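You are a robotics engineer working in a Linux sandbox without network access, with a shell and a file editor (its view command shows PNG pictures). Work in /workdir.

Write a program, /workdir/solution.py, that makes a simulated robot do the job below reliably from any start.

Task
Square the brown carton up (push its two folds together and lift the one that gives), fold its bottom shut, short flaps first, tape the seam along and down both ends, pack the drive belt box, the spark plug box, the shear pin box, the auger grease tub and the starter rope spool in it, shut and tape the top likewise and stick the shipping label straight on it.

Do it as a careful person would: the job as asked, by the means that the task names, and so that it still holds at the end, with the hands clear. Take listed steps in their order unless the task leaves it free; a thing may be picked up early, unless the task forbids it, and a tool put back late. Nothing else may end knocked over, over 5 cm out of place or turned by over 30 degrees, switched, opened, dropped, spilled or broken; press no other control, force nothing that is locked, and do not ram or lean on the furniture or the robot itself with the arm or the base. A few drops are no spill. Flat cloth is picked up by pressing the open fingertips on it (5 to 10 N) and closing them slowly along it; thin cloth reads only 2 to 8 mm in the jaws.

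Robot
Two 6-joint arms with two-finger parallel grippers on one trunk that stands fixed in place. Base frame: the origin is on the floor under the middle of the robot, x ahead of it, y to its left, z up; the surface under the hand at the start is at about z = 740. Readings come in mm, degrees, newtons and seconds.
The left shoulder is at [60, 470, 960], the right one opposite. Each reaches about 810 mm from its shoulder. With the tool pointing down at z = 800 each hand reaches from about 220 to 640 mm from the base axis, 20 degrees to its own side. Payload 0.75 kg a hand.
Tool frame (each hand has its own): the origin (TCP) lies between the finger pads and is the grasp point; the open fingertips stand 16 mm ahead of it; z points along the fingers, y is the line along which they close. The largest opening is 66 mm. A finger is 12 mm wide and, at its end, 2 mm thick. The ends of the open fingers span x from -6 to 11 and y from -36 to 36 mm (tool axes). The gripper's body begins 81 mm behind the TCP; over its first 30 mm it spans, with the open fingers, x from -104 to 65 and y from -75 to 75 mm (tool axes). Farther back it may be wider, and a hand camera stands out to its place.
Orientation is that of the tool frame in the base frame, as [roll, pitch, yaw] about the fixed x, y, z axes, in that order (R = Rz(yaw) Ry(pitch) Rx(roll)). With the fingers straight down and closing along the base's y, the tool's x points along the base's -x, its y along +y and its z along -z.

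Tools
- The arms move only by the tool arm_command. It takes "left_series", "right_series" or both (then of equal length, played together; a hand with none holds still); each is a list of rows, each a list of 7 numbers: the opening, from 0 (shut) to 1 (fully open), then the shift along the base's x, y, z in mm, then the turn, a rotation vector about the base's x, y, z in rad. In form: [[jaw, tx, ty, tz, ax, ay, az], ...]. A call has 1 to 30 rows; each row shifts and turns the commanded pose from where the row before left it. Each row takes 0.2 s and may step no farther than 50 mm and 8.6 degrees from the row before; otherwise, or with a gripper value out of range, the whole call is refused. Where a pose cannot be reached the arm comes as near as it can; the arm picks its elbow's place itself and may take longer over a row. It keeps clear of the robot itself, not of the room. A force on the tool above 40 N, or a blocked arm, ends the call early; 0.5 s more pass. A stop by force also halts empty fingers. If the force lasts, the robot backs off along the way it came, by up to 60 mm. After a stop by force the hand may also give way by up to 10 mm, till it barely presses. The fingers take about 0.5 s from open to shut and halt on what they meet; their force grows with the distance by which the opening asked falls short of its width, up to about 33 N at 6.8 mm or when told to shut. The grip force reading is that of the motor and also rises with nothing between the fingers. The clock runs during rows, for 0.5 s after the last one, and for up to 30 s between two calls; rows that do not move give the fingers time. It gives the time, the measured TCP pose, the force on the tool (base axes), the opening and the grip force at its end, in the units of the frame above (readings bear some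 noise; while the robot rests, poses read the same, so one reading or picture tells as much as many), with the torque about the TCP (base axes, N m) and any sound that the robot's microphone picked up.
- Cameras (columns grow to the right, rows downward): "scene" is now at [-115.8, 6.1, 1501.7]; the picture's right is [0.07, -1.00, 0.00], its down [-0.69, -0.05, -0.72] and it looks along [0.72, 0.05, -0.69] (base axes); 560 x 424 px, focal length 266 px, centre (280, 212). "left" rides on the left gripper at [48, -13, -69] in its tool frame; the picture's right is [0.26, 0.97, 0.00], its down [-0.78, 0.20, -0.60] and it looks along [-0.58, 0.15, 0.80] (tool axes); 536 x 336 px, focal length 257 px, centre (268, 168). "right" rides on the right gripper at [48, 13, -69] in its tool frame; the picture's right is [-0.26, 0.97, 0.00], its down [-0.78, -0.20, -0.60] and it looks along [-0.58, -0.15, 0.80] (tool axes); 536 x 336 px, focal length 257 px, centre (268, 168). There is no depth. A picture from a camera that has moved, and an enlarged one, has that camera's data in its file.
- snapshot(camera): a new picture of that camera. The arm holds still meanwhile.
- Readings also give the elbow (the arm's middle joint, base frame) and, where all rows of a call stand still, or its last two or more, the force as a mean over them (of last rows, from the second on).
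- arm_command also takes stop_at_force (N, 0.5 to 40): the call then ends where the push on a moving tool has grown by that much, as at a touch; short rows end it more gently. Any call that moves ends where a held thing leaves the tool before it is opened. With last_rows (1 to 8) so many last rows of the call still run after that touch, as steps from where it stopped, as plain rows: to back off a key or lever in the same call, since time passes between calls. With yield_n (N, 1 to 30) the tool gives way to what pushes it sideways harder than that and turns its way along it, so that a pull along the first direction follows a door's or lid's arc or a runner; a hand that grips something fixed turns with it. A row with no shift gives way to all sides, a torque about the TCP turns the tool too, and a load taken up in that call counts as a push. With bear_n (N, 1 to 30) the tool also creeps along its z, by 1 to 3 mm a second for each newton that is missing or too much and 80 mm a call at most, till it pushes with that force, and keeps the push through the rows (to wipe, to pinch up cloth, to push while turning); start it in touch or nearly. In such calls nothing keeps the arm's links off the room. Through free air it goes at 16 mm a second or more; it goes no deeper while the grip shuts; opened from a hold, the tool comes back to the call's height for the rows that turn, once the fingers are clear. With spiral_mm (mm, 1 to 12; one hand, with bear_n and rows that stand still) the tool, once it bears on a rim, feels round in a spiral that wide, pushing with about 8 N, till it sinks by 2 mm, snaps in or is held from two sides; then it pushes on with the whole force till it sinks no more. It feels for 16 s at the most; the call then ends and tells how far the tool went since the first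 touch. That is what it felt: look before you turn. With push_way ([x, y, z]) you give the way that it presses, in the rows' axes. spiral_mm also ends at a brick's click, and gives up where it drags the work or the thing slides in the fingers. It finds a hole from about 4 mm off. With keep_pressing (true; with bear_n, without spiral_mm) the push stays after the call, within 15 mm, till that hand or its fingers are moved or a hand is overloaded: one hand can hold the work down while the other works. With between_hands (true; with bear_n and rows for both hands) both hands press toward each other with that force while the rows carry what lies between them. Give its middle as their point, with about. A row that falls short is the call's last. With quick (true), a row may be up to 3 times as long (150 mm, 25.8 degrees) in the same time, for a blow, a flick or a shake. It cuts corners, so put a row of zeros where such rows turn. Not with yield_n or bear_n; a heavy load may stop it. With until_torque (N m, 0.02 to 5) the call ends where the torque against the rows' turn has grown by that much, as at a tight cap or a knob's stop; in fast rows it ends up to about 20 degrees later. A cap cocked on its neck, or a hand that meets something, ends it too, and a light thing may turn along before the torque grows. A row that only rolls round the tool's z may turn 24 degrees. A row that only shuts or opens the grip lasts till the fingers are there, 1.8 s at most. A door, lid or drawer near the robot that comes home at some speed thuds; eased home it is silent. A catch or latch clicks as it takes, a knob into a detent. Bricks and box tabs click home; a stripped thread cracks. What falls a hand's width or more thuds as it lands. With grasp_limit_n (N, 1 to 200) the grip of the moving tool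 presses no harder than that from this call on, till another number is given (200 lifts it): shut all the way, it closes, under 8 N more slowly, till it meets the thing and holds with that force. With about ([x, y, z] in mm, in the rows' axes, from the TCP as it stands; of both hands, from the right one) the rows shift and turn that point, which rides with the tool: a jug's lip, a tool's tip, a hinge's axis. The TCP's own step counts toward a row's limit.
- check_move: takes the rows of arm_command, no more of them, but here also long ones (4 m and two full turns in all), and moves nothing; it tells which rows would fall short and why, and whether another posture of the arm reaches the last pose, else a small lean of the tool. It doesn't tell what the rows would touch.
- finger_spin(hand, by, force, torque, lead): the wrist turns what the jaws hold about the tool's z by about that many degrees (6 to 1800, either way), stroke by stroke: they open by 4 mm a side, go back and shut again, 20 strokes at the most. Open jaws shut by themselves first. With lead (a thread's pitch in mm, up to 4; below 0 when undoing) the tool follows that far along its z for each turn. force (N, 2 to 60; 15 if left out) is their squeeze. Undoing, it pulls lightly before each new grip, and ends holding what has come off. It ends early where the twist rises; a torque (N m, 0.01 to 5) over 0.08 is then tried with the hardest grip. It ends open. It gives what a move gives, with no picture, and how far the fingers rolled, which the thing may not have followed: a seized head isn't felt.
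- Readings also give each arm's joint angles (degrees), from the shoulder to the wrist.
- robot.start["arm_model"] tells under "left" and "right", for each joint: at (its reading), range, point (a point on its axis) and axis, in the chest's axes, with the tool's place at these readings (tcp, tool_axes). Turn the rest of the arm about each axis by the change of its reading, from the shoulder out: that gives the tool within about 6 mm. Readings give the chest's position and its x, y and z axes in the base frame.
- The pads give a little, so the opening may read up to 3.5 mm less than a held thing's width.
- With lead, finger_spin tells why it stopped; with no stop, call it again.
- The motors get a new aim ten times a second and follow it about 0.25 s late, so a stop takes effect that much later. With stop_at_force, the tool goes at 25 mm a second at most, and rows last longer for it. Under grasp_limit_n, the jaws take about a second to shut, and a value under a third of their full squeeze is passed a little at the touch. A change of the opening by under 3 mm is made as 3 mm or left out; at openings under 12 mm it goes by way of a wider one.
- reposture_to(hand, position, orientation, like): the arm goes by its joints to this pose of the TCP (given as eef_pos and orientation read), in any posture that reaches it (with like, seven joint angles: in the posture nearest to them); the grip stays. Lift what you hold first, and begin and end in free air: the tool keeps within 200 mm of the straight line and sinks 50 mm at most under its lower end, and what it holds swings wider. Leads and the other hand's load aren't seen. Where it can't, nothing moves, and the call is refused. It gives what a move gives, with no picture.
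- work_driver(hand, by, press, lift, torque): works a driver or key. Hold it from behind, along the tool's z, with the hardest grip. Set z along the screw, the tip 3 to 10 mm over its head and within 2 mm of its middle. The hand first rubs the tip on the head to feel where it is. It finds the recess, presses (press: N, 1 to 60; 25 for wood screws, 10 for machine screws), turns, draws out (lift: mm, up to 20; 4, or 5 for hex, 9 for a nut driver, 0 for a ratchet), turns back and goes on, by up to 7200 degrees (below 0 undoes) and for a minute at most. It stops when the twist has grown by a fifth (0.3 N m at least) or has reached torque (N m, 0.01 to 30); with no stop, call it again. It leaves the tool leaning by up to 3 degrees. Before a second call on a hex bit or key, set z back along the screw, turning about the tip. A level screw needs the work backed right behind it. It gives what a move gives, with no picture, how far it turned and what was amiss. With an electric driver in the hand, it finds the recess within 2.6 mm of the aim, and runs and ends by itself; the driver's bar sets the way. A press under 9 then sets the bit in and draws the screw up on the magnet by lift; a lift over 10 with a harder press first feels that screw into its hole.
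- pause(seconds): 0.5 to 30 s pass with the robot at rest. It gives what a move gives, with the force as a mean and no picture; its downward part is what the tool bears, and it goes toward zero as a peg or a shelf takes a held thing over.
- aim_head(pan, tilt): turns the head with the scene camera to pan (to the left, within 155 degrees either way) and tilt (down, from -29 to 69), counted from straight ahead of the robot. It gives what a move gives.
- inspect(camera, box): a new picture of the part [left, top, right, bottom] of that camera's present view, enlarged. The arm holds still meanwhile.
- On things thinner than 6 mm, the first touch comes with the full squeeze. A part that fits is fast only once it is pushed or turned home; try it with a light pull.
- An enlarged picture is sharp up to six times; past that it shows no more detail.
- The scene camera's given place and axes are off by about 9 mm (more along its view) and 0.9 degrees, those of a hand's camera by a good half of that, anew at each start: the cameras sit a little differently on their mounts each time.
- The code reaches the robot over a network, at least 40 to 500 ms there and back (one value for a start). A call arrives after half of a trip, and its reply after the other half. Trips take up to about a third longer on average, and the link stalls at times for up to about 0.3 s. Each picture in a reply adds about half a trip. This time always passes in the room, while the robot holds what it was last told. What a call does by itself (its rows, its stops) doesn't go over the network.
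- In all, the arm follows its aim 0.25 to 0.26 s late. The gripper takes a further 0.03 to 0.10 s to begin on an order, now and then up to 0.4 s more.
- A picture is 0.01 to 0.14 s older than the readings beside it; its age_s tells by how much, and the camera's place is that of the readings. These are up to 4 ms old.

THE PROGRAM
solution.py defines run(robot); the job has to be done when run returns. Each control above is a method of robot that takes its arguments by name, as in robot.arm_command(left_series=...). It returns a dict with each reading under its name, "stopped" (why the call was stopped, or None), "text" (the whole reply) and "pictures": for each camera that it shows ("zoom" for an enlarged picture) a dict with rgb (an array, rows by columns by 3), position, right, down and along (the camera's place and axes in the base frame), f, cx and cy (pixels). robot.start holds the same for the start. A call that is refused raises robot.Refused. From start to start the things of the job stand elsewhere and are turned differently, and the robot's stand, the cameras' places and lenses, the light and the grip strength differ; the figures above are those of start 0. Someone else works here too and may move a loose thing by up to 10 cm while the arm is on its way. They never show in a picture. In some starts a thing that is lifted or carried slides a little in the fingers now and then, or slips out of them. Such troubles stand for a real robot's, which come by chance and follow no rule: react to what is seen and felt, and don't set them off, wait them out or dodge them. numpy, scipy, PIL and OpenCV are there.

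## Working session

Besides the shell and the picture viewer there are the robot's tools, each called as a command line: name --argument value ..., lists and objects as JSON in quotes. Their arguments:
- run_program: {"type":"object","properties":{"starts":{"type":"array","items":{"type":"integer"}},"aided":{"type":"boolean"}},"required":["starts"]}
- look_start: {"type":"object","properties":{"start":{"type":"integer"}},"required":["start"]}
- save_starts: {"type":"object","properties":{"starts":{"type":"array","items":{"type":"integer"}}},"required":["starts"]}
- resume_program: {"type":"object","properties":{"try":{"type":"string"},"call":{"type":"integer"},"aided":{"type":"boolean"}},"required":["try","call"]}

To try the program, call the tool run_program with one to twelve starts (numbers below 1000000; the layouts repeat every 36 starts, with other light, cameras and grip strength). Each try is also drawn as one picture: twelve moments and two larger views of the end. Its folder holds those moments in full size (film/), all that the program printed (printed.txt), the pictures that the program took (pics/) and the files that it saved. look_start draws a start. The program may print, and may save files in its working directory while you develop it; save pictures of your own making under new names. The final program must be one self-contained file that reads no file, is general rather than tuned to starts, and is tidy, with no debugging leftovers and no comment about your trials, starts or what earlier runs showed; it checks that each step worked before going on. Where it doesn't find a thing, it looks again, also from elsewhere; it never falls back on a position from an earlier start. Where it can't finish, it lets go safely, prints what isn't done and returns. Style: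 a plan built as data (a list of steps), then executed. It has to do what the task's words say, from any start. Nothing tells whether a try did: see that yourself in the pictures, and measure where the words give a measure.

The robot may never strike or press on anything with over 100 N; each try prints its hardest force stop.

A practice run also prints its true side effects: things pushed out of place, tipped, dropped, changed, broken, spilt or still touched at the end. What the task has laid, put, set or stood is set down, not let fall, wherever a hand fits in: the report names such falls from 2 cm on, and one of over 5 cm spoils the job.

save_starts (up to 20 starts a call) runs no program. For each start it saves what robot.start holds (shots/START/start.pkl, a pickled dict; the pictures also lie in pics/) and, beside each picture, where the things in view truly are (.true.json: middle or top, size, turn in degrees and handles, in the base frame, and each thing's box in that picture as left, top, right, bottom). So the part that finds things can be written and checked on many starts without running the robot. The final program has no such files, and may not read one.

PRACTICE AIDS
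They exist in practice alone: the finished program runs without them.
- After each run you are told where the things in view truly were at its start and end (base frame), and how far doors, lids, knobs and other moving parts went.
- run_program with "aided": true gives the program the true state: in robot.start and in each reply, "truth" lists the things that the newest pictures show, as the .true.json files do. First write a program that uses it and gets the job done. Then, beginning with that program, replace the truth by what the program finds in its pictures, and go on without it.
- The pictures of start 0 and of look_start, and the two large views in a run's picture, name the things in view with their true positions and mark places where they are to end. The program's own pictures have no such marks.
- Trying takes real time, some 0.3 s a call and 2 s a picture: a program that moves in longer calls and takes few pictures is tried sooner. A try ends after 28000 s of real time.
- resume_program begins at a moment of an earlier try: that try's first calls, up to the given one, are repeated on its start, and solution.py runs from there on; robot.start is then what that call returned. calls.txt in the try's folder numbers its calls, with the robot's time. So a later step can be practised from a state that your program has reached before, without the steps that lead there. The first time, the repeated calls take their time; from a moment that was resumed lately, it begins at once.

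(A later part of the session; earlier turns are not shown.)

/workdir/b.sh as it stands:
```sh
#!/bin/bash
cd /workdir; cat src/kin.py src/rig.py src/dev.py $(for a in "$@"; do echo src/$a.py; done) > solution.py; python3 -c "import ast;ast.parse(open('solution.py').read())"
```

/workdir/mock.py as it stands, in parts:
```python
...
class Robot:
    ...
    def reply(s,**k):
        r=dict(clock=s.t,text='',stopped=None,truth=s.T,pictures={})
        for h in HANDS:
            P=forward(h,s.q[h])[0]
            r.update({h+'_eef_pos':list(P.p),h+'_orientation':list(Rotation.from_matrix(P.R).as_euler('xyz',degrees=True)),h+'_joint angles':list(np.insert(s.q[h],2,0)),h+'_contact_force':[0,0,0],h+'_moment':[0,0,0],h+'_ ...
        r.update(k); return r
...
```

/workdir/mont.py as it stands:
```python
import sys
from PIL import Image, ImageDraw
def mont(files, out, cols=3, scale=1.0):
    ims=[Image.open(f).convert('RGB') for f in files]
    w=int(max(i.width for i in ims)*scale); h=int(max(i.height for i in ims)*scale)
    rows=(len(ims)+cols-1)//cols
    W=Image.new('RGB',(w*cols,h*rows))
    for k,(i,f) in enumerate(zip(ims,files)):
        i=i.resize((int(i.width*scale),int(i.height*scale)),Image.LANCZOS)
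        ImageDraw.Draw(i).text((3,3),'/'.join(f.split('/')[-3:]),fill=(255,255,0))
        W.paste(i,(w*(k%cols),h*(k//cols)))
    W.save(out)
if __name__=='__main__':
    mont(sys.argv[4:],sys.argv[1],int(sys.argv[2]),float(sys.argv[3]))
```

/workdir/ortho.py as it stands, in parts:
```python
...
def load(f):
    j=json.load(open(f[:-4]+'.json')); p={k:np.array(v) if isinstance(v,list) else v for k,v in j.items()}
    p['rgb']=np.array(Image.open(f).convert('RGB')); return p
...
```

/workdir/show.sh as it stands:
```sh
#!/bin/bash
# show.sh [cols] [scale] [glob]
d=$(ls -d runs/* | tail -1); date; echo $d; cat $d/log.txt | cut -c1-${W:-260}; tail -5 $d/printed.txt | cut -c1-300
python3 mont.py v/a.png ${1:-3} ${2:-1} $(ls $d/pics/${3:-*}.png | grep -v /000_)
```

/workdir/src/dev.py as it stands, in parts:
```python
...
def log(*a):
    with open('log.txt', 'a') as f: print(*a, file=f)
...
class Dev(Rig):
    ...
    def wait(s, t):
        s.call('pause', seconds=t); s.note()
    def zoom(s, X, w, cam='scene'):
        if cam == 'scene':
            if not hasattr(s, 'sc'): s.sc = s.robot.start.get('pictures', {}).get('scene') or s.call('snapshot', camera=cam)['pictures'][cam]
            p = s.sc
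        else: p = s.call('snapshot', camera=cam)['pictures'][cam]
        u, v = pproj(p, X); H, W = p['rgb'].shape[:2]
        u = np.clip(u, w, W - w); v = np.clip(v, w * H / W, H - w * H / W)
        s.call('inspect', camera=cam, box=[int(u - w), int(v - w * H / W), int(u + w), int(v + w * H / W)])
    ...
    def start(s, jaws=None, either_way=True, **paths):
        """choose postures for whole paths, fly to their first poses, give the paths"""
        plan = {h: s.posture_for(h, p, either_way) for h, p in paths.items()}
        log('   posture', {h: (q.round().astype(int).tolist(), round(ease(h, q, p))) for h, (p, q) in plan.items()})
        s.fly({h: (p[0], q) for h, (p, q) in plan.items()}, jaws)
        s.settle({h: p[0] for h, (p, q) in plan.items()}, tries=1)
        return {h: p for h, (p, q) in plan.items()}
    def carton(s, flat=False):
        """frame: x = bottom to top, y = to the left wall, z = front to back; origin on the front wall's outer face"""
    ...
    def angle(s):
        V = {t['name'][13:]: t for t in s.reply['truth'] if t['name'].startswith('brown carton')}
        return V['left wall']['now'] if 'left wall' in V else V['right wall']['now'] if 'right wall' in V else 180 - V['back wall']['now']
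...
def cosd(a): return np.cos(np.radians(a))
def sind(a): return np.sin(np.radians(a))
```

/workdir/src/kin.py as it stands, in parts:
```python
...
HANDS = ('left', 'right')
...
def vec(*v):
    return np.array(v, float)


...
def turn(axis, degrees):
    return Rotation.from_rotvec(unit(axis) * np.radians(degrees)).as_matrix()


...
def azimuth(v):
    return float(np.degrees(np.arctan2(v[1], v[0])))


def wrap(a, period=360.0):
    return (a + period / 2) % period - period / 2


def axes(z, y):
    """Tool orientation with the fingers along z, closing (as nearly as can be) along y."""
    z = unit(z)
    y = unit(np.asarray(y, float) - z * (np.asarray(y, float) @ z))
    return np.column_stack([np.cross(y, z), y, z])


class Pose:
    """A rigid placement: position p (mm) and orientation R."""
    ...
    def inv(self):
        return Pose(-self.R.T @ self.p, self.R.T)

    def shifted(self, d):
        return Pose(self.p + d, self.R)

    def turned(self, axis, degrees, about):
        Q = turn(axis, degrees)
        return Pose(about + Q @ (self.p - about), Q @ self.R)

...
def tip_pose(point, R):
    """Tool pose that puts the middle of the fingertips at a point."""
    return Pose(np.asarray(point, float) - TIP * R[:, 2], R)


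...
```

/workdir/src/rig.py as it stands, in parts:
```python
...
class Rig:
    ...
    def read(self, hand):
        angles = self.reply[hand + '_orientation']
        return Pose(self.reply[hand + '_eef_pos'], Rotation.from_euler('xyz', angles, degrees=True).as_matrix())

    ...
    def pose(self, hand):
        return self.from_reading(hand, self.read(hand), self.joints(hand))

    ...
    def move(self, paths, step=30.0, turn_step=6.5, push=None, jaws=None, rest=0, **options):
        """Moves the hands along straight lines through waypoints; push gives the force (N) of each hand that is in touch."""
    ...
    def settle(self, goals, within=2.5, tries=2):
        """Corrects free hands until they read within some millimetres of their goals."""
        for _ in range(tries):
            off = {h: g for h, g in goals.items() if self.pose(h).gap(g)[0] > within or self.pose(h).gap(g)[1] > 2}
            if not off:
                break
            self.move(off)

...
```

resume_program --try "033_start22" --call 25 --aided true

```text
start 22: the program ran to its end; ended at 59 s after 18 calls; force stops 0; side effects: none; picture: runs/038_start22/film.png
truly, at the start (base frame, mm): drive belt box middle [562.0, 139.0, 753.0], turned -174.0 degrees; brown carton inside top [325.0, 70.0, 818.0], turned -90.0 degrees; spark plug box middle [374.0, 417.0, 752.0], turned 113.0 degrees; shear pin box middle [587.0, 270.0, 754.0], turned -155.0 degrees; auger grease tub middle [540.0, 34.0, 758.0], turned -16.0 degrees; starter rope spool middle [289.0, 379.0, 755.0], turned -103.0 degrees; shipping label middle [515.0, -275.0, 815.0], turned -90.0 degrees; brown carton back bottom flap middle [281.0, -80.0, 751.0], turned to 0.0 degrees (shut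 90.0, open 0.0); brown carton back wall middle [370.0, -80.0, 751.0], turned to 178.0 degrees (shut 90.0, open 0.0); brown carton front bottom flap middle [281.0, 70.0, 742.0], turned to 0.0 degrees (shut 90.0, open 0.0); brown carton left bottom flap middle [285.0, 105.0, 748.0], turned to 0.0 degrees (shut 90.0, open 0.0); brown carton back top flap middle [459.0, -80.0, 751.0], turned to 0.0 degrees (shut 90.0, open 0.0); brown carton left wall middle [370.0, 105.0, 748.0], turned to 2.0 degrees (shut 90.0, open 0.0); brown carton front top flap middle [459.0, 70.0, 742.0], turned to 0.0 degrees (shut 90.0, open 0.0); brown carton left top flap middle [455.0, 105.0, 748.0], turned to 0.0 degrees (shut 90.0, open 0.0); label feeder middle [541.0, -275.0, 777.0], turned -90.0 degrees
truly, at the end (base frame, mm): brown carton middle [409.0, 66.0, 881.0], turned 178.0 degrees; drive belt box middle [562.0, 139.0, 753.0], turned -174.0 degrees; brown carton inside top [400.0, -10.0, 926.0], turned 178.0 degrees; spark plug box middle [374.0, 417.0, 752.0], turned 113.0 degrees; shear pin box middle [587.0, 270.0, 754.0], turned -155.0 degrees; auger grease tub middle [541.0, 35.0, 758.0], turned -16.0 degrees; starter rope spool middle [289.0, 379.0, 755.0], turned -103.0 degrees; shipping label middle [515.0, -275.0, 815.0], turned -90.0 degrees; brown carton back bottom flap middle [377.0, -85.0, 969.0], turned to 0.2 degrees (shut 90.0, open 0.0); brown carton right bottom flap middle [277.0, -5.0, 948.0], turned to -0.0 degrees (shut 90.0, open 0.0); brown carton back wall middle [390.0, -86.0, 881.0], turned to 95.3 degrees (shut 90.0, open 0.0); brown carton front bottom flap middle [396.0, 68.0, 969.0], turned to 0.1 degrees (shut 90.0, open 0.0); brown carton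 left bottom flap middle [498.0, -12.0, 982.0], turned to 0.0 degrees (shut 90.0, open 0.0); brown carton right wall middle [289.0, -6.0, 864.0], turned to 84.7 degrees (shut 90.0, open 0.0); brown carton front top flap middle [422.0, 64.0, 793.0], turned to 1.1 degrees (shut 90.0, open 0.0); brown carton left wall middle [510.0, -14.0, 898.0], turned to 84.7 degrees (shut 90.0, open 0.0)
truly, parts that move: brown carton back bottom flap turns from 90 (shut) to 0 (open) degrees: 0 at the start, -11.3 to 3.9 on the way, 0.2 at the end; brown carton back wall turns from 90 (shut) to 0 (open) degrees: 178 at the start, 95.2 to 178 on the way, 95.3 at the end; brown carton front bottom flap turns from 90 (shut) to 0 (open) degrees: 0 at the start, 0 to 0.1 on the way, 0.1 at the end; brown carton left bottom flap turns from 90 (shut) to 0 (open) degrees: 0 at the start, 0 to 0 on the way, 0 at the end; brown carton back top flap turns from 90 (shut) to 0 (open) degrees: 0 at the start, 0 to 0 on the way, 0 at the end; brown carton left wall turns from 90 (shut) to 0 (open) degrees: 2 at the start, 2 to 84.8 on the way, 84.7 at the end; brown carton front top flap turns from 90 (shut) to 0 (open) degrees: 0 at the start, 0 to 1.1 on the way, 1.1 at the end; brown carton left top flap turns from 90 (shut) to 0 (open) degrees: 0 at the start, 0 to 0 on the way, 0 at the end
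```

```bash
cd /workdir; ./show.sh 3 0.9
```

```text
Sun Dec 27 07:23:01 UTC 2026
runs/038_start22
#0 t35 start || LW=82 RW=82 car 377 -34 742 y-90 t0
#1 t36 start
   posture {'right': ([88, 5, 138, -113, 54, 66], 21)}
#2 t41 above |r 227 -90 971 e 3 0 13 F 0 4 -2 w56
#3 t42 above |r 223 -90 958 e 0 0 0 F 0 0 2 w56
#4 t43 in |r 224 -90 918 e 0 -1 -1 F 1 2 4 w56
#6 t45 in |r 258 -65 904 e 0 -1 -2 F -2 -4 2 w56 || LW=82 car 377 -34 742 y-90 t0
#7 t47 pinch |r 259 -63 905 e 1 2 1 F 1 -3 4 w4 || BBF=-11 LW=81 car 380 -31 742 y-90 t0
#8 t48 k3 |r 290 -64 973 e -1 0 -4 F -1 -1 -4 w2 || LW=80 car 354 -30 794 y-91 t21
#9 t50 k4 |r 344 -58 1048 e 1 1 -1 F -1 -2 -2 w2 || LW=80 car 331 -22 857 y-100 t45
#12 t52 k5 |r 392 -68 1061 e -1 1 -3 F -4 -4 -3 w2 || LW=80 RW=80 car 338 22 897 y-130 t70
#13 t54 k6 |r 369 -95 1031 e -1 0 2 F -2 -5 -2 w2 || LW=80 RW=80 car 409 46 903 y179 t86
#15 t56 k7 |r 372 -97 992 e 1 -1 6 F 0 1 3 w2 || BBF=4 LW=85 RW=85 car 411 56 891 y179 t95
#16 t58 out |r 372 -97 992 e 0 0 0 F 0 1 0 w40 || LW=85 RW=85 car 406 68 881 y179 t89
#17 t59 out |r 341 -95 1024 e -1 1 -3 F 0 0 -1 w40 || LW=85 RW=85 car 409 66 881 y178 t89
```

View /workdir/v/a.png

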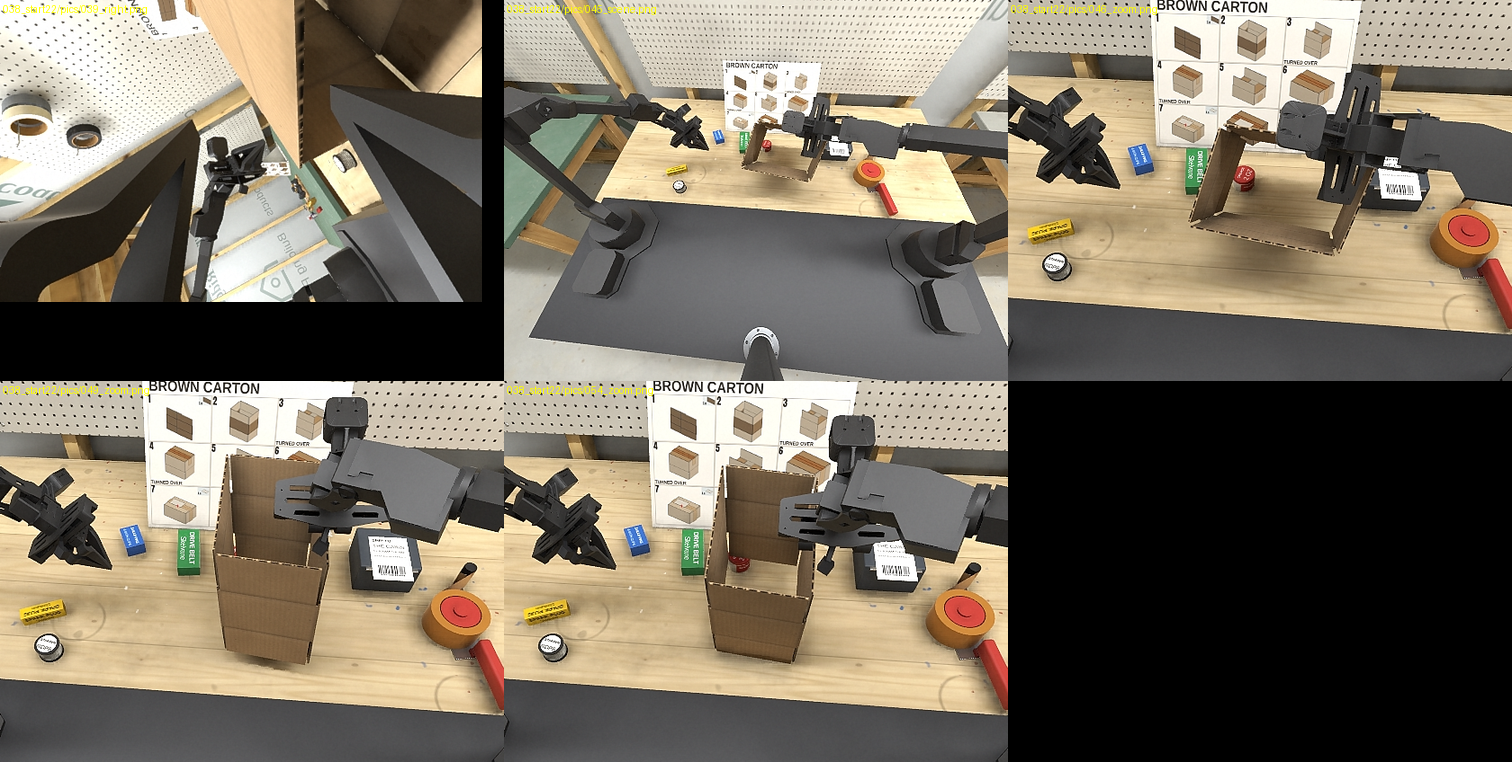

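```bash
cd /workdir; python3 - <<'E'
import pickle
h=pickle.load(open('runs/038_start22/hist.pkl','rb'))
for t in h[0][3]['truth']:
    if 'carton' in t['name']: print(t['name'][12:],t.get('centre'),t.get('pivot'),t.get('axis'),t.get('handles'))
E
cat > src/e11.py <<'E'
def centre(b):
    C = b.carton(); t = b.angle()
    return Pose(C @ vec(0, -75 * cosd(t), 3.2 + 75 * sind(t)), C.R)
WORK = vec(350, -30, 0); SEAM = 145
def tumble(b):
    C = centre(b); n, u = C.R[:, 0], C.R[:, 1]
    if 'MOCK' in globals(): C = Pose(vec(377, -44, 818), C.R)
    t = 82
    H = C @ vec(-50.5, -75 * cosd(t), 75 * sind(t) + 1.6)
    d = n * cosd(35) + u * sind(35)
    G = tip_pose(H - 56 * n, axes(d, Z))
    hold = C.inv() @ G
    bent = G.turned(u, 10, H); bent = bent.turned(u, 10, bent.p)
    near = bent.shifted(-18 * Z * 0); far = near.shifted(-45 * near.R[:, 2])
    up = Pose(WORK + (740 + 126.5) * Z, turn(Z, SEAM + 90) @ turn(Y, 90))
    def mid(tilt, yaw, z, k):
        return Pose(vec(*(C.p + k * (up.p - C.p))[:2], 740 + z), turn(Z, yaw * wrap(SEAM + 90 - azimuth(n))) @ turn(u, tilt) @ C.R)
    keys = [mid(20, 0, 125, 0), mid(45, 0.1, 170, 0), mid(70, 0.45, 185, 0.4), mid(90, 1, 170, 1), up]
    b.tag = 'above'
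    P = b.start(jaws={'right': 56}, right=[far.shifted(40 * Z), far, near] + [k @ hold for k in keys])['right']
    b.tag = 'in'
    b.move({'right': P[1]}); b.settle({'right': P[1]})
    b.move({'right': P[2]}, step=15)
    b.tag = 'pinch'
    b.move({}, jaws={'right': 0}, rest=3)
    b.tag = 'carry'
    b.move({'right': P[3:7]}, step=20)
    b.move({'right': P[7]}, step=10, push={'right': -3 * Z})
    b.tag = 'out'
    b.move({}, jaws={'right': 40}, rest=3)
    b.move({'right': P[7].shifted(-50 * P[7].R[:, 2])})
def rim(b):
    """x along the seam toward near-left, z up, origin in the middle of the rim"""
    if 'MOCK' in globals(): return Pose(WORK + 917 * Z, turn(Z, SEAM))
    V = {t['name'][13:]: t for t in b.reply['truth'] if t['name'].startswith('brown carton')}
    V = {**{k[13:]: t for k, t in b.T.items() if k.startswith('brown carton')}, **V}
    C = centre(b)
    az = SEAM + wrap(azimuth(C.R[:, 1]) - SEAM, 180)
    return Pose(C.p + 50.5 * Z, turn(Z, az))
def flap_pose(W, out, half, drop, a, r, lean, along=0, side=0, close=None):
    """fingertip on the outer face of a flap whose wall faces `out`, bent in by a"""
    o = W.R @ out; t = np.cross(Z, o)
    H = W.p + o * half - drop * Z + along * t
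    p = H + r * (Z * cosd(a) - o * sind(a)) + 4.5 * (o * cosd(a) + Z * sind(a))
    return tip_pose(p, turn(o, side) @ axes(-o * sind(lean) - Z * cosd(lean), o if close is None else close))
def shorts(b):
    W = rim(b); log('rim', W.p, azimuth(W.R[:, 0]))
    out = {'left': X, 'right': -X}
    keys = [(-25, 95, 35), (-15, 60, 35), (0, 58, 35), (30, 58, 30), (60, 58, 25), (90, 52, 18), (100, 45, 18), (60, 75, 25), (30, 110, 25)]
    b.tag = 'short above'
    P = b.start(jaws={'left': 0, 'right': 0}, **{h: [flap_pose(W, out[h], 110, 4, *k) for k in keys] for h in HANDS})
    for i in range(1, len(keys)):
        b.tag = f'short {keys[i]}'
        b.move({h: P[h][i] for h in HANDS}, step=12)
        if i in (6, 8): b.zoom(W.p, 110)
def longs(b):
    W = rim(b); log('rim', W.p, azimuth(W.R[:, 0]))
    out = {'left': -Y, 'right': Y}
    keys = [(-25, 95, 45), (-15, 60, 45), (0, 58, 45), (15, 58, 45), (30, 58, 45), (45, 55, 45), (60, 52, 45), (75, 50, 42), (88, 50, 42)]
    b.tag = 'long above'
    b.move({h: b.pose(h).shifted(60 * Z + 50 * Y * (1 if h == 'left' else -1)) for h in HANDS})
    P = b.start(jaws={'left': 0, 'right': 0}, **{h: [flap_pose(W, out[h], 75, 0, *k) for k in keys] for h in HANDS})
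    for i in range(1, len(keys)):
        b.tag = f'long {keys[i]}'
        if b.move({h: P[h][i] for h in HANDS}, step=12): break
        if i in (4, 6, 8): b.zoom(W.p, 110)
def run(robot):
    b = Dev(robot); b.wait(0.5)
    tumble(b); shorts(b); longs(b)
E
./b.sh e11; python3 mock.py 22; cat /tmp/mock/log.txt | grep posture
```

```text
 [377.0, -34.0, 742.0] None None None
 back wall [377.0, -54.0, 894.0] [378.0, -164.0, 892.0] [-1.0, 0.0, 0.0] None
 back bottom flap [288.0, -54.0, 894.0] [327.0, -54.0, 894.0] [0.0, -1.0, 0.0] [[259.0, -90.0, 894.0]]
 back top flap [466.0, -54.0, 894.0] [428.0, -54.0, 894.0] [0.0, 1.0, 0.0] [[496.0, -54.0, 894.0]]
 right wall [378.0, -156.0, 818.0] [378.0, -144.0, 743.0] [-1.0, 0.0, 0.0] None
 right bottom flap [293.0, -156.0, 818.0] [331.0, -156.0, 818.0] [0.0, 0.14, -0.99] [[263.0, -153.0, 794.0]]
 right top flap [462.0, -156.0, 818.0] [424.0, -156.0, 818.0] [0.0, -0.14, 0.99] [[492.0, -155.0, 818.0]]
 left wall [377.0, 68.0, 818.0] [377.0, 56.0, 892.0] [-1.0, 0.0, 0.0] None
 left top flap [462.0, 68.0, 818.0] [424.0, 68.0, 818.0] [0.0, 0.14, -0.99] [[492.0, 68.0, 818.0]]
 left bottom flap [292.0, 68.0, 818.0] [330.0, 68.0, 818.0] [0.0, -0.14, 0.99] [[262.0, 64.0, 842.0]]
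         ~~~~~~~~^^^
  File "/workdir/solution.py", line 470, in run
    tumble(b); shorts(b); longs(b)
               ~~~~~~^^^
  File "/workdir/solution.py", line 452, in shorts
    P = b.start(jaws={'left': 0, 'right': 0}, **{h: [flap_pose(W, out[h], 110, 4, *k) for k in keys] for h in HANDS})
  File "/workdir/solution.py", line 381, in start
    plan = {h: s.posture_for(h, p, either_way) for h, p in paths.items()}
               ~~~~~~~~~~~~~^^^^^^^^^^^^^^^^^^
  File "/workdir/solution.py", line 304, in posture_for
    raise Stuck(f'the {hand} hand has no posture for {np.round(poses[0].p)}')
<run_path>.Stuck: the right hand has no posture for [ 484. -124. 1010.]

in {'r.stand': 20}
pinch {'r.stand': 20}
time 21 tags 5
   posture {'right': ([88, 5, 138, -113, 54, 66], 24)}
```

```bash
cd /workdir; python3 - <<'E'
s=open('src/e11.py').read()
s=s.replace("keys = [(-25, 95, 35), (-15, 60, 35), (0, 58, 35), (30, 58, 30), (60, 58, 25), (90, 52, 18), (100, 45, 18), (60, 75, 25), (30, 110, 25)]",
"keys = [(-22, 95, 15), (-22, 64, 15), (0, 60, 15), (30, 58, 15), (60, 58, 15), (90, 52, 15), (100, 45, 15), (60, 75, 15), (30, 100, 15)]")
s=s.replace("flap_pose(W, out[h], 110, 4, *k)","flap_pose(W, out[h], 111.6, 4, *k, side=(h == 'right') * np.interp(k[0], [30, 90], [20, 5]))")
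s=s.replace("flap_pose(W, out[h], 75, 0, *k)","flap_pose(W, out[h], 76.6, 0, *k, side=(h == 'left') * -20)").replace("+ 4.5 * (o","+ 3 * (o")
open('src/e11.py','w').write(s)
E
./b.sh e11; python3 mock.py 22; cat /tmp/mock/log.txt | grep posture
```

```text
in {'r.stand': 20}
pinch {'r.stand': 20}
short (60, 58, 15) {'mutual': 31}
short (90, 52, 15) {'mutual': 25}
short (100, 45, 15) {'mutual': 39}
short (60, 75, 15) {'mutual': 3}
short (30, 100, 15) {'mutual': 10}
long (-15, 60, 45) {'r.q4': 18}
long (0, 58, 45) {'r.q4': 18}
long (15, 58, 45) {'r.q4': 18}
long (30, 58, 45) {'r.q4': 18}
long (45, 55, 45) {'r.q4': 16}
long (60, 52, 45) {'r.q4': 14}
long (75, 50, 42) {'r.q4': 15}
long (88, 50, 42) {'r.q4': 15}
time 55 tags 23
   posture {'right': ([88, 5, 138, -113, 54, 66], 24)}
   posture {'left': ([72, 9, 89, -10, 71, -50], 43), 'right': ([32, 28, 62, 22, 78, -28], 34)}
   posture {'left': ([32, 25, 77, 50, 71, -26], 40), 'right': ([58, -16, 127, -6, 24, -82], 6)}
```

```bash
cd /workdir; python3 - <<'E'
s=open('src/e11.py').read()
s=s.replace("(60, 75, 15), (30, 100, 15)]","(60, 55, 22), (15, 105, 22)]")
s=s.replace("side=(h == 'left') * -20)","side=-20 if h == 'left' else 20)")
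open('src/e11.py','w').write(s)
E
./b.sh e11; python3 mock.py 22; cat /tmp/mock/log.txt | grep posture
```

```text
in {'r.stand': 20}
pinch {'r.stand': 20}
short (60, 58, 15) {'mutual': 31}
short (90, 52, 15) {'mutual': 25}
short (100, 45, 15) {'mutual': 39}
time 55 tags 23
   posture {'right': ([88, 5, 138, -113, 54, 66], 24)}
   posture {'left': ([72, 9, 89, -10, 71, -50], 44), 'right': ([32, 28, 62, 22, 78, -28], 34)}
   posture {'left': ([32, 25, 77, 50, 71, -26], 40), 'right': ([70, -13, 127, -49, 33, -49], 17)}
```

resume_program --try "033_start22" --call 25 --aided true

```text
start 22: the program ran to its end; ended at 89 s after 32 calls; force stops 0; side effects: spares back bottom is still touched; spares front bottom is still touched; picture: runs/039_start22/film.png
truly, at the start (base frame, mm): drive belt box middle [562.0, 139.0, 753.0], turned -174.0 degrees; brown carton inside top [325.0, 70.0, 818.0], turned -90.0 degrees; spark plug box middle [374.0, 417.0, 752.0], turned 113.0 degrees; shear pin box middle [587.0, 270.0, 754.0], turned -155.0 degrees; auger grease tub middle [540.0, 34.0, 758.0], turned -16.0 degrees; starter rope spool middle [289.0, 379.0, 755.0], turned -103.0 degrees; shipping label middle [515.0, -275.0, 815.0], turned -90.0 degrees; brown carton back bottom flap middle [281.0, -80.0, 751.0], turned to 0.0 degrees (shut 90.0, open 0.0); brown carton back wall middle [370.0, -80.0, 751.0], turned to 178.0 degrees (shut 90.0, open 0.0); brown carton front bottom flap middle [281.0, 70.0, 742.0], turned to 0.0 degrees (shut 90.0, open 0.0); brown carton left bottom flap middle [285.0, 105.0, 748.0], turned to 0.0 degrees (shut 90.0, open 0.0); brown carton back top flap middle [459.0, -80.0, 751.0], turned to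 0.0 degrees (shut 90.0, open 0.0); brown carton left wall middle [370.0, 105.0, 748.0], turned to 2.0 degrees (shut 90.0, open 0.0); brown carton front top flap middle [459.0, 70.0, 742.0], turned to 0.0 degrees (shut 90.0, open 0.0); brown carton left top flap middle [455.0, 105.0, 748.0], turned to 0.0 degrees (shut 90.0, open 0.0); label feeder middle [541.0, -275.0, 777.0], turned -90.0 degrees
truly, at the end (base frame, mm): brown carton middle [421.0, 38.0, 866.0], turned 138.0 degrees; drive belt box middle [562.0, 139.0, 753.0], turned -174.0 degrees; brown carton inside top [369.0, -18.0, 911.0], turned 138.0 degrees; spark plug box middle [374.0, 417.0, 752.0], turned 113.0 degrees; shear pin box middle [587.0, 270.0, 754.0], turned -155.0 degrees; auger grease tub middle [540.0, 34.0, 758.0], turned -16.0 degrees; starter rope spool middle [289.0, 379.0, 755.0], turned -103.0 degrees; shipping label middle [515.0, -275.0, 815.0], turned -90.0 degrees; brown carton back bottom flap middle [318.0, -73.0, 955.0], turned to 3.8 degrees (shut 90.0, open 0.0); brown carton front bottom flap middle [419.0, 37.0, 955.0], turned to 3.8 degrees (shut 90.0, open 0.0); brown carton back wall middle [317.0, -75.0, 866.0], turned to 90.3 degrees (shut 90.0, open 0.0); brown carton left bottom flap middle [429.0, -74.0, 938.0], turned to 50.3 degrees (shut 90.0, open 0.0); brown carton right bottom flap middle [308.0, 37.0, 937.0], turned to 52.2 degrees (shut 90.0, open 0.0); brown carton left wall middle [451.0, -94.0, 866.0], turned to 89.7 degrees (shut 90.0, open 0.0); brown carton right wall middle [286.0, 57.0, 866.0], turned to 89.7 degrees (shut 90.0, open 0.0); brown carton back top flap middle [316.0, -75.0, 778.0], turned to -1.0 degrees (shut 90.0, open 0.0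)
truly, parts that move: brown carton back bottom flap turns from 90 (shut) to 0 (open) degrees: 0 at the start, -11.4 to 4.2 on the way, 3.8 at the end; brown carton back wall turns from 90 (shut) to 0 (open) degrees: 178 at the start, 90.1 to 178 on the way, 90.3 at the end; brown carton front bottom flap turns from 90 (shut) to 0 (open) degrees: 0 at the start, -2.8 to 4.2 on the way, 3.8 at the end; brown carton left bottom flap turns from 90 (shut) to 0 (open) degrees: 0 at the start, 0 to 98.2 on the way, 50.3 at the end; brown carton back top flap turns from 90 (shut) to 0 (open) degrees: 0 at the start, -5.9 to 0 on the way, -1 at the end; brown carton left wall turns from 90 (shut) to 0 (open) degrees: 2 at the start, 2 to 89.9 on the way, 89.7 at the end; brown carton front top flap turns from 90 (shut) to 0 (open) degrees: 0 at the start, 0 to 0 on the way, 0 at the end; brown carton left top flap turns from 90 (shut) to 0 (open) degrees: 0 at the start, 0 to 0 on the way, 0 at the end
```

```bash
cd /workdir; ./show.sh 3 0.9 '*zoom'
```

```text
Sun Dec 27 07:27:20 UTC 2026
runs/039_start22
#0 t35 start || LW=82 RW=82 car 377 -34 742 y-90 t0
#1 t36 start
   posture {'right': ([88, 5, 138, -113, 54, 66], 24)}
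#2 t41 above |r 227 -90 971 e 3 0 13 F 0 4 -2 w56
#3 t42 above |r 223 -90 958 e 0 0 0 F 0 0 2 w56
#4 t43 in |r 224 -90 918 e 0 -1 0 F 1 1 4 w56
#5 t45 in |r 258 -65 903 e -1 -1 -2 F -1 -4 2 w56
#6 t46 pinch |r 259 -64 905 e 1 1 1 F 0 -2 3 w4 || BBF=-11 LW=81 RW=81 car 381 -31 742 y-90 t0
#7 t53 carry |r 290 -78 1026 e -1 3 -4 F -2 -6 -4 w2 || LW=80 RW=80 car 401 12 891 y144 t85
#8 t54 carry |r 289 -82 990 e -1 -1 4 F -1 7 4 w2 || LW=81 RW=81 car 406 14 870 y144 t90
#9 t56 out |r 291 -81 990 e 1 -1 4 F -2 -1 -2 w40 || LW=80 RW=80 car 401 16 866 y144 t90
#10 t56 out |r 266 -64 1023 e -1 0 -4 F -2 -6 -1 w40
rim [346.5 -37.8 916.5] 143.930590100419
   posture {'left': ([73, 9, 88, -9, 71, -51], 43), 'right': ([32, 26, 66, 22, 76, -28], 36)}
#11 t62 short above |l 224 54 1013 e 3 1 -2 F -2 6 -3 w0 |r 468 -134 1024 e 0 -1 10 F -6 -3 -2 w0
#12 t63 short above |l 222 52 1016 e 0 -1 1 F 2 -7 2 w0 |r 468 -133 1010 e 0 0 -4 F 4 1 2 w0
#13 t64 short (-22, 64, 15) |l 232 47 986 e 0 1 0 F 0 -1 3 w0 |r 459 -125 982 e 0 1 -4 F 6 2 1 w0
#14 t65 short (0, 60, 15) |l 249 33 986 e -1 1 -2 F -2 6 -2 w0 |r 441 -112 981 e 2 -1 -6 F 7 4 0 w0 || LW=80 RW=80 car 401 16 867 y144 t90
#15 t67 short (30, 58, 15) |l 268 14 981 e -6 -1 1 F -6 8 1 w0 |r 423 -101 980 e 7 -7 1 F 10 1 1 w0 || LBF=20 LW=81 RBF=23 RW=81 car 400 15 866 y143 t90
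#16 t68 short (60, 58, 15) |l 293 2 960 e 1 0 0 F -7 9 3 w0 |r 399 -82 963 e 0 -2 4 F 0 -8 2 w0 || BBF=-3 FBF=-3 LBF=56 LW=85 RBF=58 RW=85 car 399 18 866 y142 t90
#17 t69 short (90, 52, 15) |l 301 -1 934 e 6 0 3 F 1 -2 6 w0 |r 391 -71 932 e -7 5 1 F -3 -5 2 w0 || LBF=87 LW=88 RBF=87 RW=88 car 398 22 866 y141 t90
#18 t70 short (100, 45, 15) |l 293 5 923 e 4 1 0 F 5 -8 5 w0 |r 396 -75 922 e -7 6 -1 F -2 1 4 w0 || LBF=98 LW=88 RBF=102 RW=88 car 396 22 866 y141 t90
#21 t72 short (60, 55, 22) |l 285 5 951 e -4 1 -7 F 3 -6 0 w0 |r 409 -86 952 e 6 -3 -6 F 6 4 0 w0 || LBF=59 LW=87 RBF=64 RW=87 car 397 20 866 y142 t90
#22 t74 short (15, 105, 22) |l 271 15 1029 e 0 -2 -1 F 0 1 -3 w0 |r 420 -95 1029 e 1 2 1 F 0 0 -3 w0 || LBF=50 LW=86 RBF=52 RW=86 car 397 20 866 y142 t90
rim [346.2 -37.3 916.5] 141.87481802870423
#24 t76 long above |l 271 64 1092 e 0 -1 3 F 1 -6 1 w0 |r 421 -144 1091 e 1 1 2 F 1 0 -2 w0
   posture {'left': ([32, 28, 72, 49, 74, -26], 38), 'right': ([73, -13, 127, -52, 38, -43], 21)}
#25 t81 long above |l 425 70 1010 e 1 3 -2 F -6 3 -1 w0 |r 261 -139 1020 e -2 -1 8 F 2 5 1 w0
#26 t82 long above |l 424 68 1012 e 0 0 0 F -6 4 -1 w0 |r 262 -138 1011 e -1 0 -1 F 0 1 2 w0
#27 t83 long (-15, 60, 45) |l 408 50 986 e -1 1 2 F 2 0 3 w0 |r 277 -120 982 e 0 -1 -2 F -2 -3 0 w0
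#28 t85 long (0, 58, 45) |l 399 36 982 e 0 0 -3 F 2 0 2 w0 |r 288 -106 985 e 1 0 0 F -2 -4 0 w0
#29 t86 long (15, 58, 45) |l 399 32 980 e 9 8 -4 F 2 10 0 w0 |r 295 -97 982 e -1 -2 -2 F -8 -11 2 w0 || BBF=4 FBF=4 LBF=50 LW=90 RBF=52 RW=90 car 396 31 866 y142 t90
#30 t87 long (30, 58, 45) |l 413 38 980 e 32 25 1 F 12 22 2 w0 |r 304 -86 982 e -1 -3 3 F -20 -25 9 w0 || BBF=4 BTF=-6 FBF=4 LBF=50 LW=90 RBF=52 RW=90 car 410 37 866 y139 t90
#32 t88 long (45, 55, 45) |l 423 40 979 e 49 35 10 F -1 2 0 w0 |r 307 -82 970 e -5 -7 1 F 0 1 0 w0 STOP stopped in row 5 (left hand): the arm was blocked; the commanded pose is now the measured  || BBF=4 FBF=4 LBF=50 LW=90 RBF=52 RW=90 car 421 38 866 y138 t90
```

View /workdir/v/a.png

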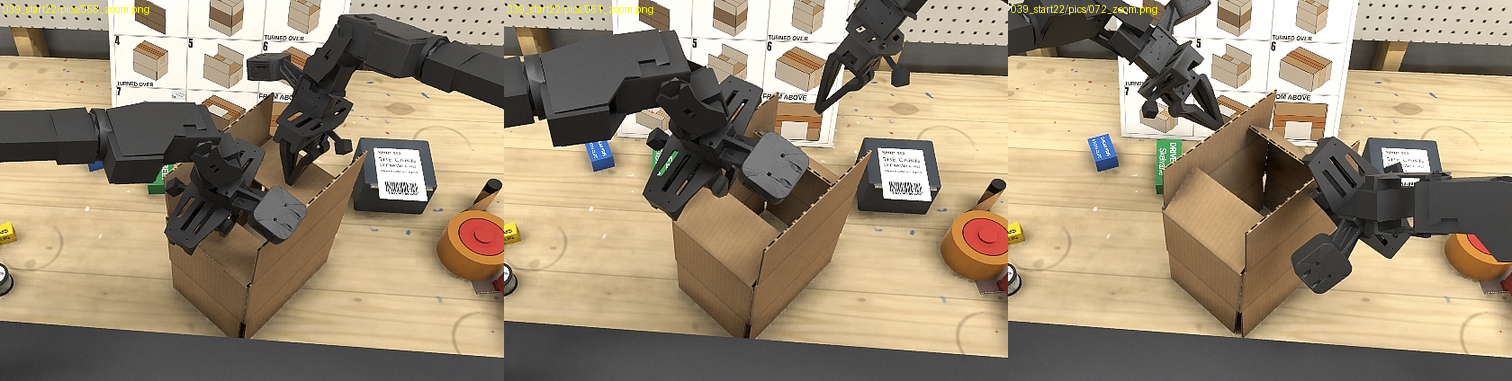

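```bash
cd /workdir; cat > src/e14.py <<'E'
def face_pose(W, out, half, drop, a, r, lean, along=0, side=0, face=1):
    """closed fingertips, closing along the hinge, camera inward, on the outer (1) or inner (-1) face of a flap"""
    o = W.R @ out; t = np.cross(Z, o)
    H = W.p + o * half - drop * Z + along * t
    p = H + r * (Z * cosd(a) - o * sind(a)) + face * 6 * (o * cosd(a) + Z * sind(a))
    return tip_pose(p, turn(o, side) @ axes(-o * sind(lean) - Z * cosd(lean), t))
def spread(b):
    W = rim(b); log('rim', W.p, azimuth(W.R[:, 0]))
    out = {'left': -Y, 'right': Y}
    keys = [(10, 105, 25), (16, 62, 25), (-10, 60, 25), (-40, 60, 25), (-65, 60, 25), (-90, 58, 25), (-60, 60, 25), (-30, 110, 25)]
    b.tag = 'spread above'
    b.move({h: b.pose(h).shifted(40 * Z + 60 * Y * (1 if h == 'left' else -1)) for h in HANDS})
    P = b.start(jaws={'left': 0, 'right': 0}, either_way=False, **{h: [face_pose(W, out[h], 76.6, 0, *k, side=-15 if h == 'left' else 10, face=-1) for k in keys] for h in HANDS})
    for i in range(1, len(keys)):
        b.tag = f'spread {keys[i]}'
        if b.move({h: P[h][i] for h in HANDS}, step=12): break
        if i in (5, 7): b.zoom(W.p, 110)
def overbend(b):
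    W = rim(b); log('rim', W.p, azimuth(W.R[:, 0]))
    out = {'left': X, 'right': -X}
    keys = [(10, 95, 15), (40, 58, 15), (70, 55, 15), (100, 55, 15), (120, 55, 8), (135, 55, 3), (150, 55, 0), (162, 55, -3), (130, 50, 5), (90, 45, 15), (20, 90, 15)]
    b.tag = 'short above'
    P = b.start(jaws={'left': 0, 'right': 0}, either_way=False, **{h: [face_pose(W, out[h], 111.6, 4, *k, side=(h == 'right') * 12) for k in keys] for h in HANDS})
    for i in range(1, len(keys)):
        b.tag = f'short {keys[i]}'
        b.move({h: P[h][i] for h in HANDS}, step=12)
        if i in (7, 10): b.zoom(W.p, 110)
def run(robot):
    b = Dev(robot); b.wait(0.5)
    spread(b); overbend(b)
E
./b.sh e11 e14; python3 mock.py 22; cat /tmp/mock/log.txt | grep posture
```

```text
spread above {'r.slack': 5}
spread (16, 62, 25) {'r.slack': 5}
spread (-10, 60, 25) {'r.slack': 8}
spread (-40, 60, 25) {'r.slack': 9}
spread (-65, 60, 25) {'r.slack': 11}
spread (-90, 58, 25) {'r.slack': 14}
spread (-60, 60, 25) {'r.slack': 12}
spread (-30, 110, 25) {'r.slack': 8}
short above {'mutual': 1, 'r.slack': 13}
short (70, 55, 15) {'mutual': 39}
short (100, 55, 15) {'mutual': 28}
short (120, 55, 8) {'mutual': 15}
short (135, 55, 3) {'mutual': 16}
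short (150, 55, 0) {'mutual': 22}
short (162, 55, -3) {'mutual': 35}
short (130, 50, 5) {'mutual': 23}
short (90, 45, 15) {'mutual': 31}
time 47 tags 19
   posture {'left': ([47, 26, 63, 23, 72, 95], 43), 'right': ([62, 6, 92, -14, 59, -170], 5)}
   posture {'left': ([68, 16, 77, -9, 75, -145], 23), 'right': ([39, 31, 55, 18, 88, 72], 35)}
```

```bash
cd /workdir; python3 - <<'E'
s=open('src/e14.py').read()
s=s.replace("keys = [(10, 95, 15), (40, 58, 15)","keys = [(-35, 125, 15), (10, 95, 15), (40, 58, 15)").replace("if i in (7, 10)","if i in (8, 11)")
s=s.replace("    b.tag = 'short above'\n","    b.tag = 'short above'\n    b.move({h: b.pose(h).shifted(90 * Y * (1 if h == 'left' else -1)) for h in HANDS})\n")
open('src/e14.py','w').write(s)
E
./b.sh e11 e14; python3 mock.py 22 | grep -v spread
```

```text
short above {'r.slack': -4}
short (70, 55, 15) {'mutual': 39}
short (100, 55, 15) {'mutual': 28}
short (120, 55, 8) {'mutual': 15}
short (135, 55, 3) {'mutual': 16}
short (150, 55, 0) {'mutual': 22}
short (162, 55, -3) {'mutual': 35}
short (130, 50, 5) {'mutual': 23}
short (90, 45, 15) {'mutual': 31}
time 51 tags 20
```

resume_program --try "039_start22" --call 47 --aided true

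```text
start 22: the program ran to its end; ended at 125 s after 32 calls; force stops 0; side effects: none; picture: runs/040_start22/film.png
truly, at the start (base frame, mm): drive belt box middle [562.0, 139.0, 753.0], turned -174.0 degrees; brown carton inside top [325.0, 70.0, 818.0], turned -90.0 degrees; spark plug box middle [374.0, 417.0, 752.0], turned 113.0 degrees; shear pin box middle [587.0, 270.0, 754.0], turned -155.0 degrees; auger grease tub middle [540.0, 34.0, 758.0], turned -16.0 degrees; starter rope spool middle [289.0, 379.0, 755.0], turned -103.0 degrees; shipping label middle [515.0, -275.0, 815.0], turned -90.0 degrees; brown carton back bottom flap middle [281.0, -80.0, 751.0], turned to 0.0 degrees (shut 90.0, open 0.0); brown carton back wall middle [370.0, -80.0, 751.0], turned to 178.0 degrees (shut 90.0, open 0.0); brown carton front bottom flap middle [281.0, 70.0, 742.0], turned to 0.0 degrees (shut 90.0, open 0.0); brown carton left bottom flap middle [285.0, 105.0, 748.0], turned to 0.0 degrees (shut 90.0, open 0.0); brown carton back top flap middle [459.0, -80.0, 751.0], turned to 0.0 degrees (shut 90.0, open 0.0); brown carton left wall middle [370.0, 105.0, 748.0], turned to 2.0 degrees (shut 90.0, open 0.0); brown carton front top flap middle [459.0, 70.0, 742.0], turned to 0.0 degrees (shut 90.0, open 0.0); brown carton left top flap middle [455.0, 105.0, 748.0], turned to 0.0 degrees (shut 90.0, open 0.0); label feeder middle [541.0, -275.0, 777.0], turned -90.0 degrees
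truly, at the end (base frame, mm): brown carton middle [368.0, -4.0, 866.0], turned 144.0 degrees; drive belt box middle [562.0, 139.0, 753.0], turned -174.0 degrees; brown carton inside top [323.0, -67.0, 911.0], turned 144.0 degrees; spark plug box middle [374.0, 417.0, 752.0], turned 113.0 degrees; shear pin box middle [587.0, 270.0, 754.0], turned -155.0 degrees; auger grease tub middle [540.0, 34.0, 758.0], turned -16.0 degrees; starter rope spool middle [289.0, 379.0, 755.0], turned -103.0 degrees; shipping label middle [515.0, -275.0, 815.0], turned -90.0 degrees; brown carton right bottom flap middle [260.0, -23.0, 915.0], turned to 86.9 degrees (shut 90.0, open 0.0); brown carton left bottom flap middle [381.0, -108.0, 918.0], turned to 83.1 degrees (shut 90.0, open 0.0); brown carton front bottom flap middle [374.0, 4.0, 954.0], turned to -15.6 degrees (shut 90.0, open 0.0); brown carton back bottom flap middle [268.0, -135.0, 954.0], turned to -15.8 degrees (shut 90.0, open 0.0); brown carton right wall middle [230.0, 0.0, 866.0], turned to 88.2 degrees (shut 90.0, open 0.0); brown carton left wall middle [411.0, -131.0, 866.0], turned to 88.2 degrees (shut 90.0, open 0.0); brown carton back wall middle [274.0, -126.0, 866.0], turned to 91.8 degrees (shut 90.0, open 0.0); brown carton right top flap middle [230.0, 0.0, 782.0], turned to -0.0 degrees (shut 90.0, open 0.0)
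truly, parts that move: brown carton back bottom flap turns from 90 (shut) to 0 (open) degrees: 0 at the start, -35.9 to 1.4 on the way, -15.8 at the end; brown carton back wall turns from 90 (shut) to 0 (open) degrees: 178 at the start, 91.4 to 178 on the way, 91.8 at the end; brown carton front bottom flap turns from 90 (shut) to 0 (open) degrees: 0 at the start, -38.7 to 0.1 on the way, -15.6 at the end; brown carton left bottom flap turns from 90 (shut) to 0 (open) degrees: 0 at the start, 0 to 156.8 on the way, 83.1 at the end; brown carton back top flap turns from 90 (shut) to 0 (open) degrees: 0 at the start, -0.1 to 1.6 on the way, 0.6 at the end; brown carton left wall turns from 90 (shut) to 0 (open) degrees: 2 at the start, 2 to 88.6 on the way, 88.2 at the end; brown carton front top flap turns from 90 (shut) to 0 (open) degrees: 0 at the start, -0.6 to 0 on the way, -0.5 at the end; brown carton left top flap turns from 90 (shut) to 0 (open) degrees: 0 at the start, 0 to 0 on the way, 0 at the end
```

```bash
cd /workdir; ./show.sh 4 0.8 '*zoom'; sed -n 45,49p runs/039_start22/calls.txt | cut -c1-100
```

```text
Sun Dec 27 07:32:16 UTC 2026
runs/040_start22
#0 t75 start || LBF=50 LW=87 RBF=52 RW=87 car 398 20 866 y141 t90
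#1 t76 start
rim [346.5 -36.7 916.5] 141.0724564072077
#2 t77 spread above |l 270 73 1083 e -1 -2 13 F 2 -6 2 w0 |r 421 -154 1083 e 1 1 12 F 6 4 2 w0
   posture {'left': ([47, 29, 59, 23, 75, 92], 40), 'right': ([64, 5, 93, -16, 60, -164], 11)}
#4 t86 spread above |l 381 13 1028 e 0 1 -4 F -6 7 -3 w0 |r 306 -82 1036 e -2 0 3 F 2 5 1 w0
#5 t87 spread above |l 382 11 1030 e 1 -1 -3 F 6 -7 3 w0 |r 307 -81 1033 e -1 0 -1 F 3 5 2 w0
#6 t88 spread (16, 62, 25) |l 380 13 988 e -1 1 -1 F 5 -6 2 w0 |r 306 -83 990 e 0 -1 2 F 2 1 4 w0 || LBF=50 LW=86 RBF=52 RW=86 car 398 19 866 y141 t90
#7 t90 spread (-10, 60, 25) |l 391 29 993 e -8 -5 2 F -1 -6 0 w0 |r 292 -102 993 e 2 1 2 F 4 8 2 w0 || BBF=-13 FBF=-11 LBF=50 LW=86 RBF=52 RW=86 car 395 17 867 y142 t90
#8 t91 spread (-40, 60, 25) |l 416 55 985 e -1 -2 4 F -3 -2 4 w0 |r 271 -127 981 e 0 0 1 F 5 8 0 w0 || BBF=-36 FBF=-39 LBF=50 LW=86 RBF=52 RW=86 car 393 12 866 y141 t90
#9 t92 spread (-65, 60, 25) |l 436 79 961 e 8 8 0 F 1 -2 2 w0 |r 259 -142 972 e -1 -1 10 F 0 1 1 w0 || BBF=-17 FBF=-14 LBF=50 LW=85 RBF=52 RW=85 car 373 -15 898 y142 t103
#10 t94 spread (-90, 58, 25) |l 432 76 936 e 0 0 0 F 2 -2 3 w0 |r 253 -147 925 e -3 -2 -12 F 0 0 2 w0 || BBF=-16 FBF=-14 LBF=50 LW=83 RBF=52 RW=83 car 359 -35 912 y144 t110
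#13 t95 spread (-60, 60, 25) |l 427 69 960 e 0 1 -6 F -1 1 -3 w0 |r 262 -138 966 e 0 0 1 F 0 1 -4 w0 || BBF=-16 FBF=-14 LBF=50 LW=83 RBF=52 RW=83 car 373 -16 895 y144 t102
#14 t97 spread (-30, 110, 25) |l 429 67 1029 e 2 -2 0 F 0 0 -3 w0 |r 260 -138 1028 e -1 1 -1 F 0 0 -3 w0 || BBF=-16 FBF=-14 LBF=50 LW=83 RBF=52 RW=83 car 373 2 866 y148 t90
rim [325.2 -57.9 916.5] 148.05524722379658
#16 t98 short above |l 429 157 1035 e 0 0 6 F 6 -4 1 w0 |r 261 -225 1032 e 1 2 4 F 2 3 3 w0
   posture {'left': ([82, 9, 87, -12, 75, -128], 30), 'right': ([29, 33, 49, 19, 94, 61], 30)}
#18 t108 short above |l 162 43 1029 e 0 -1 2 F 1 -5 0 w0 |r 488 -163 1017 e 1 -1 -10 F -5 -2 -2 w0
#19 t109 short above |l 161 44 1028 e -1 0 1 F 1 -6 1 w0 |r 488 -162 1023 e 1 0 -4 F 8 4 3 w0
#20 t112 short (10, 95, 15) |l 235 -1 1020 e -1 1 -3 F -2 6 -2 w0 |r 413 -116 1025 e 0 0 3 F 6 5 2 w0
#21 t113 short (40, 58, 15) |l 256 -14 977 e 1 0 1 F 0 -1 3 w0 |r 391 -104 979 e -3 0 3 F 5 3 1 w0
#22 t114 short (70, 55, 15) |l 267 -23 952 e -2 0 0 F -2 6 0 w0 |r 380 -97 953 e 0 -1 1 F 1 0 2 w0 || BBF=-16 FBF=-14 LBF=65 LW=83 RBF=66 RW=83 car 373 2 866 y148 t90
#23 t116 short (100, 55, 15) |l 277 -24 937 e 3 2 13 F -3 6 15 w0 |r 379 -95 934 e 4 -2 10 F 1 -6 15 w0 || BBF=-16 FBF=-16 LBF=83 LW=87 RBF=83 RW=87 car 375 5 866 y148 t90
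#24 t117 short (120, 55, 8) |l 272 -25 897 e 0 0 -9 F -2 7 2 w0 |r 373 -93 900 e -4 1 -5 F 2 1 7 w0 || BBF=-20 FBF=-16 LBF=117 LW=88 RBF=130 RW=88 car 371 2 866 y148 t90
#25 t118 short (135, 55, 3) |l 268 -21 892 e 1 0 -1 F 0 6 2 w0 |r 378 -94 892 e -4 3 -1 F 1 2 4 w0 || FBF=-16 LBF=126 LW=87 RBF=140 RW=87 car 373 -2 866 y148 t90
#26 t119 short (150, 55, 0) |l 259 -17 885 e 1 -1 1 F 2 -3 3 w0 |r 389 -101 883 e -1 1 -1 F -1 4 5 w0 || FBF=-16 LBF=142 LW=88 RBF=154 RW=88 car 370 -4 866 y146 t90
#27 t120 short (162, 55, -3) |l 252 -11 880 e 2 0 2 F 6 -3 6 w0 |r 396 -106 878 e -2 1 0 F -3 4 6 w0 || FBF=-17 LBF=157 LW=88 RBF=162 RW=88 car 368 -4 866 y145 t90
#29 t121 short (130, 50, 5) |l 261 -19 892 e -4 1 -9 F 4 -8 1 w0 |r 387 -102 897 e 4 -4 -4 F -1 1 -1 w0 || FBF=-16 LBF=133 LW=89 RBF=143 RW=89 car 367 -4 866 y144 t90
#30 t123 short (90, 45, 15) |l 264 -21 933 e -2 -1 -1 F 3 -8 0 w0 |r 386 -100 931 e 3 -2 -2 F -1 0 -3 w0 || BBF=-16 FBF=-16 LBF=86 LW=88 RBF=88 RW=88 car 368 -4 866 y144 t90
#31 t125 short (20, 90, 15) |l 249 -13 1014 e 0 -3 0 F 1 1 -4 w0 |r 403 -108 1016 e 2 1 1 F -2 -1 -4 w0 || BBF=-16 FBF=-16 LBF=83 LW=88 RBF=87 RW=88 car 368 -4 866 y144 t90
45 70.7 s inspect
46 72.1 s arm_command
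47 74.2 s arm_command
48 74.3 s inspect
49 75.7 s arm_command
```

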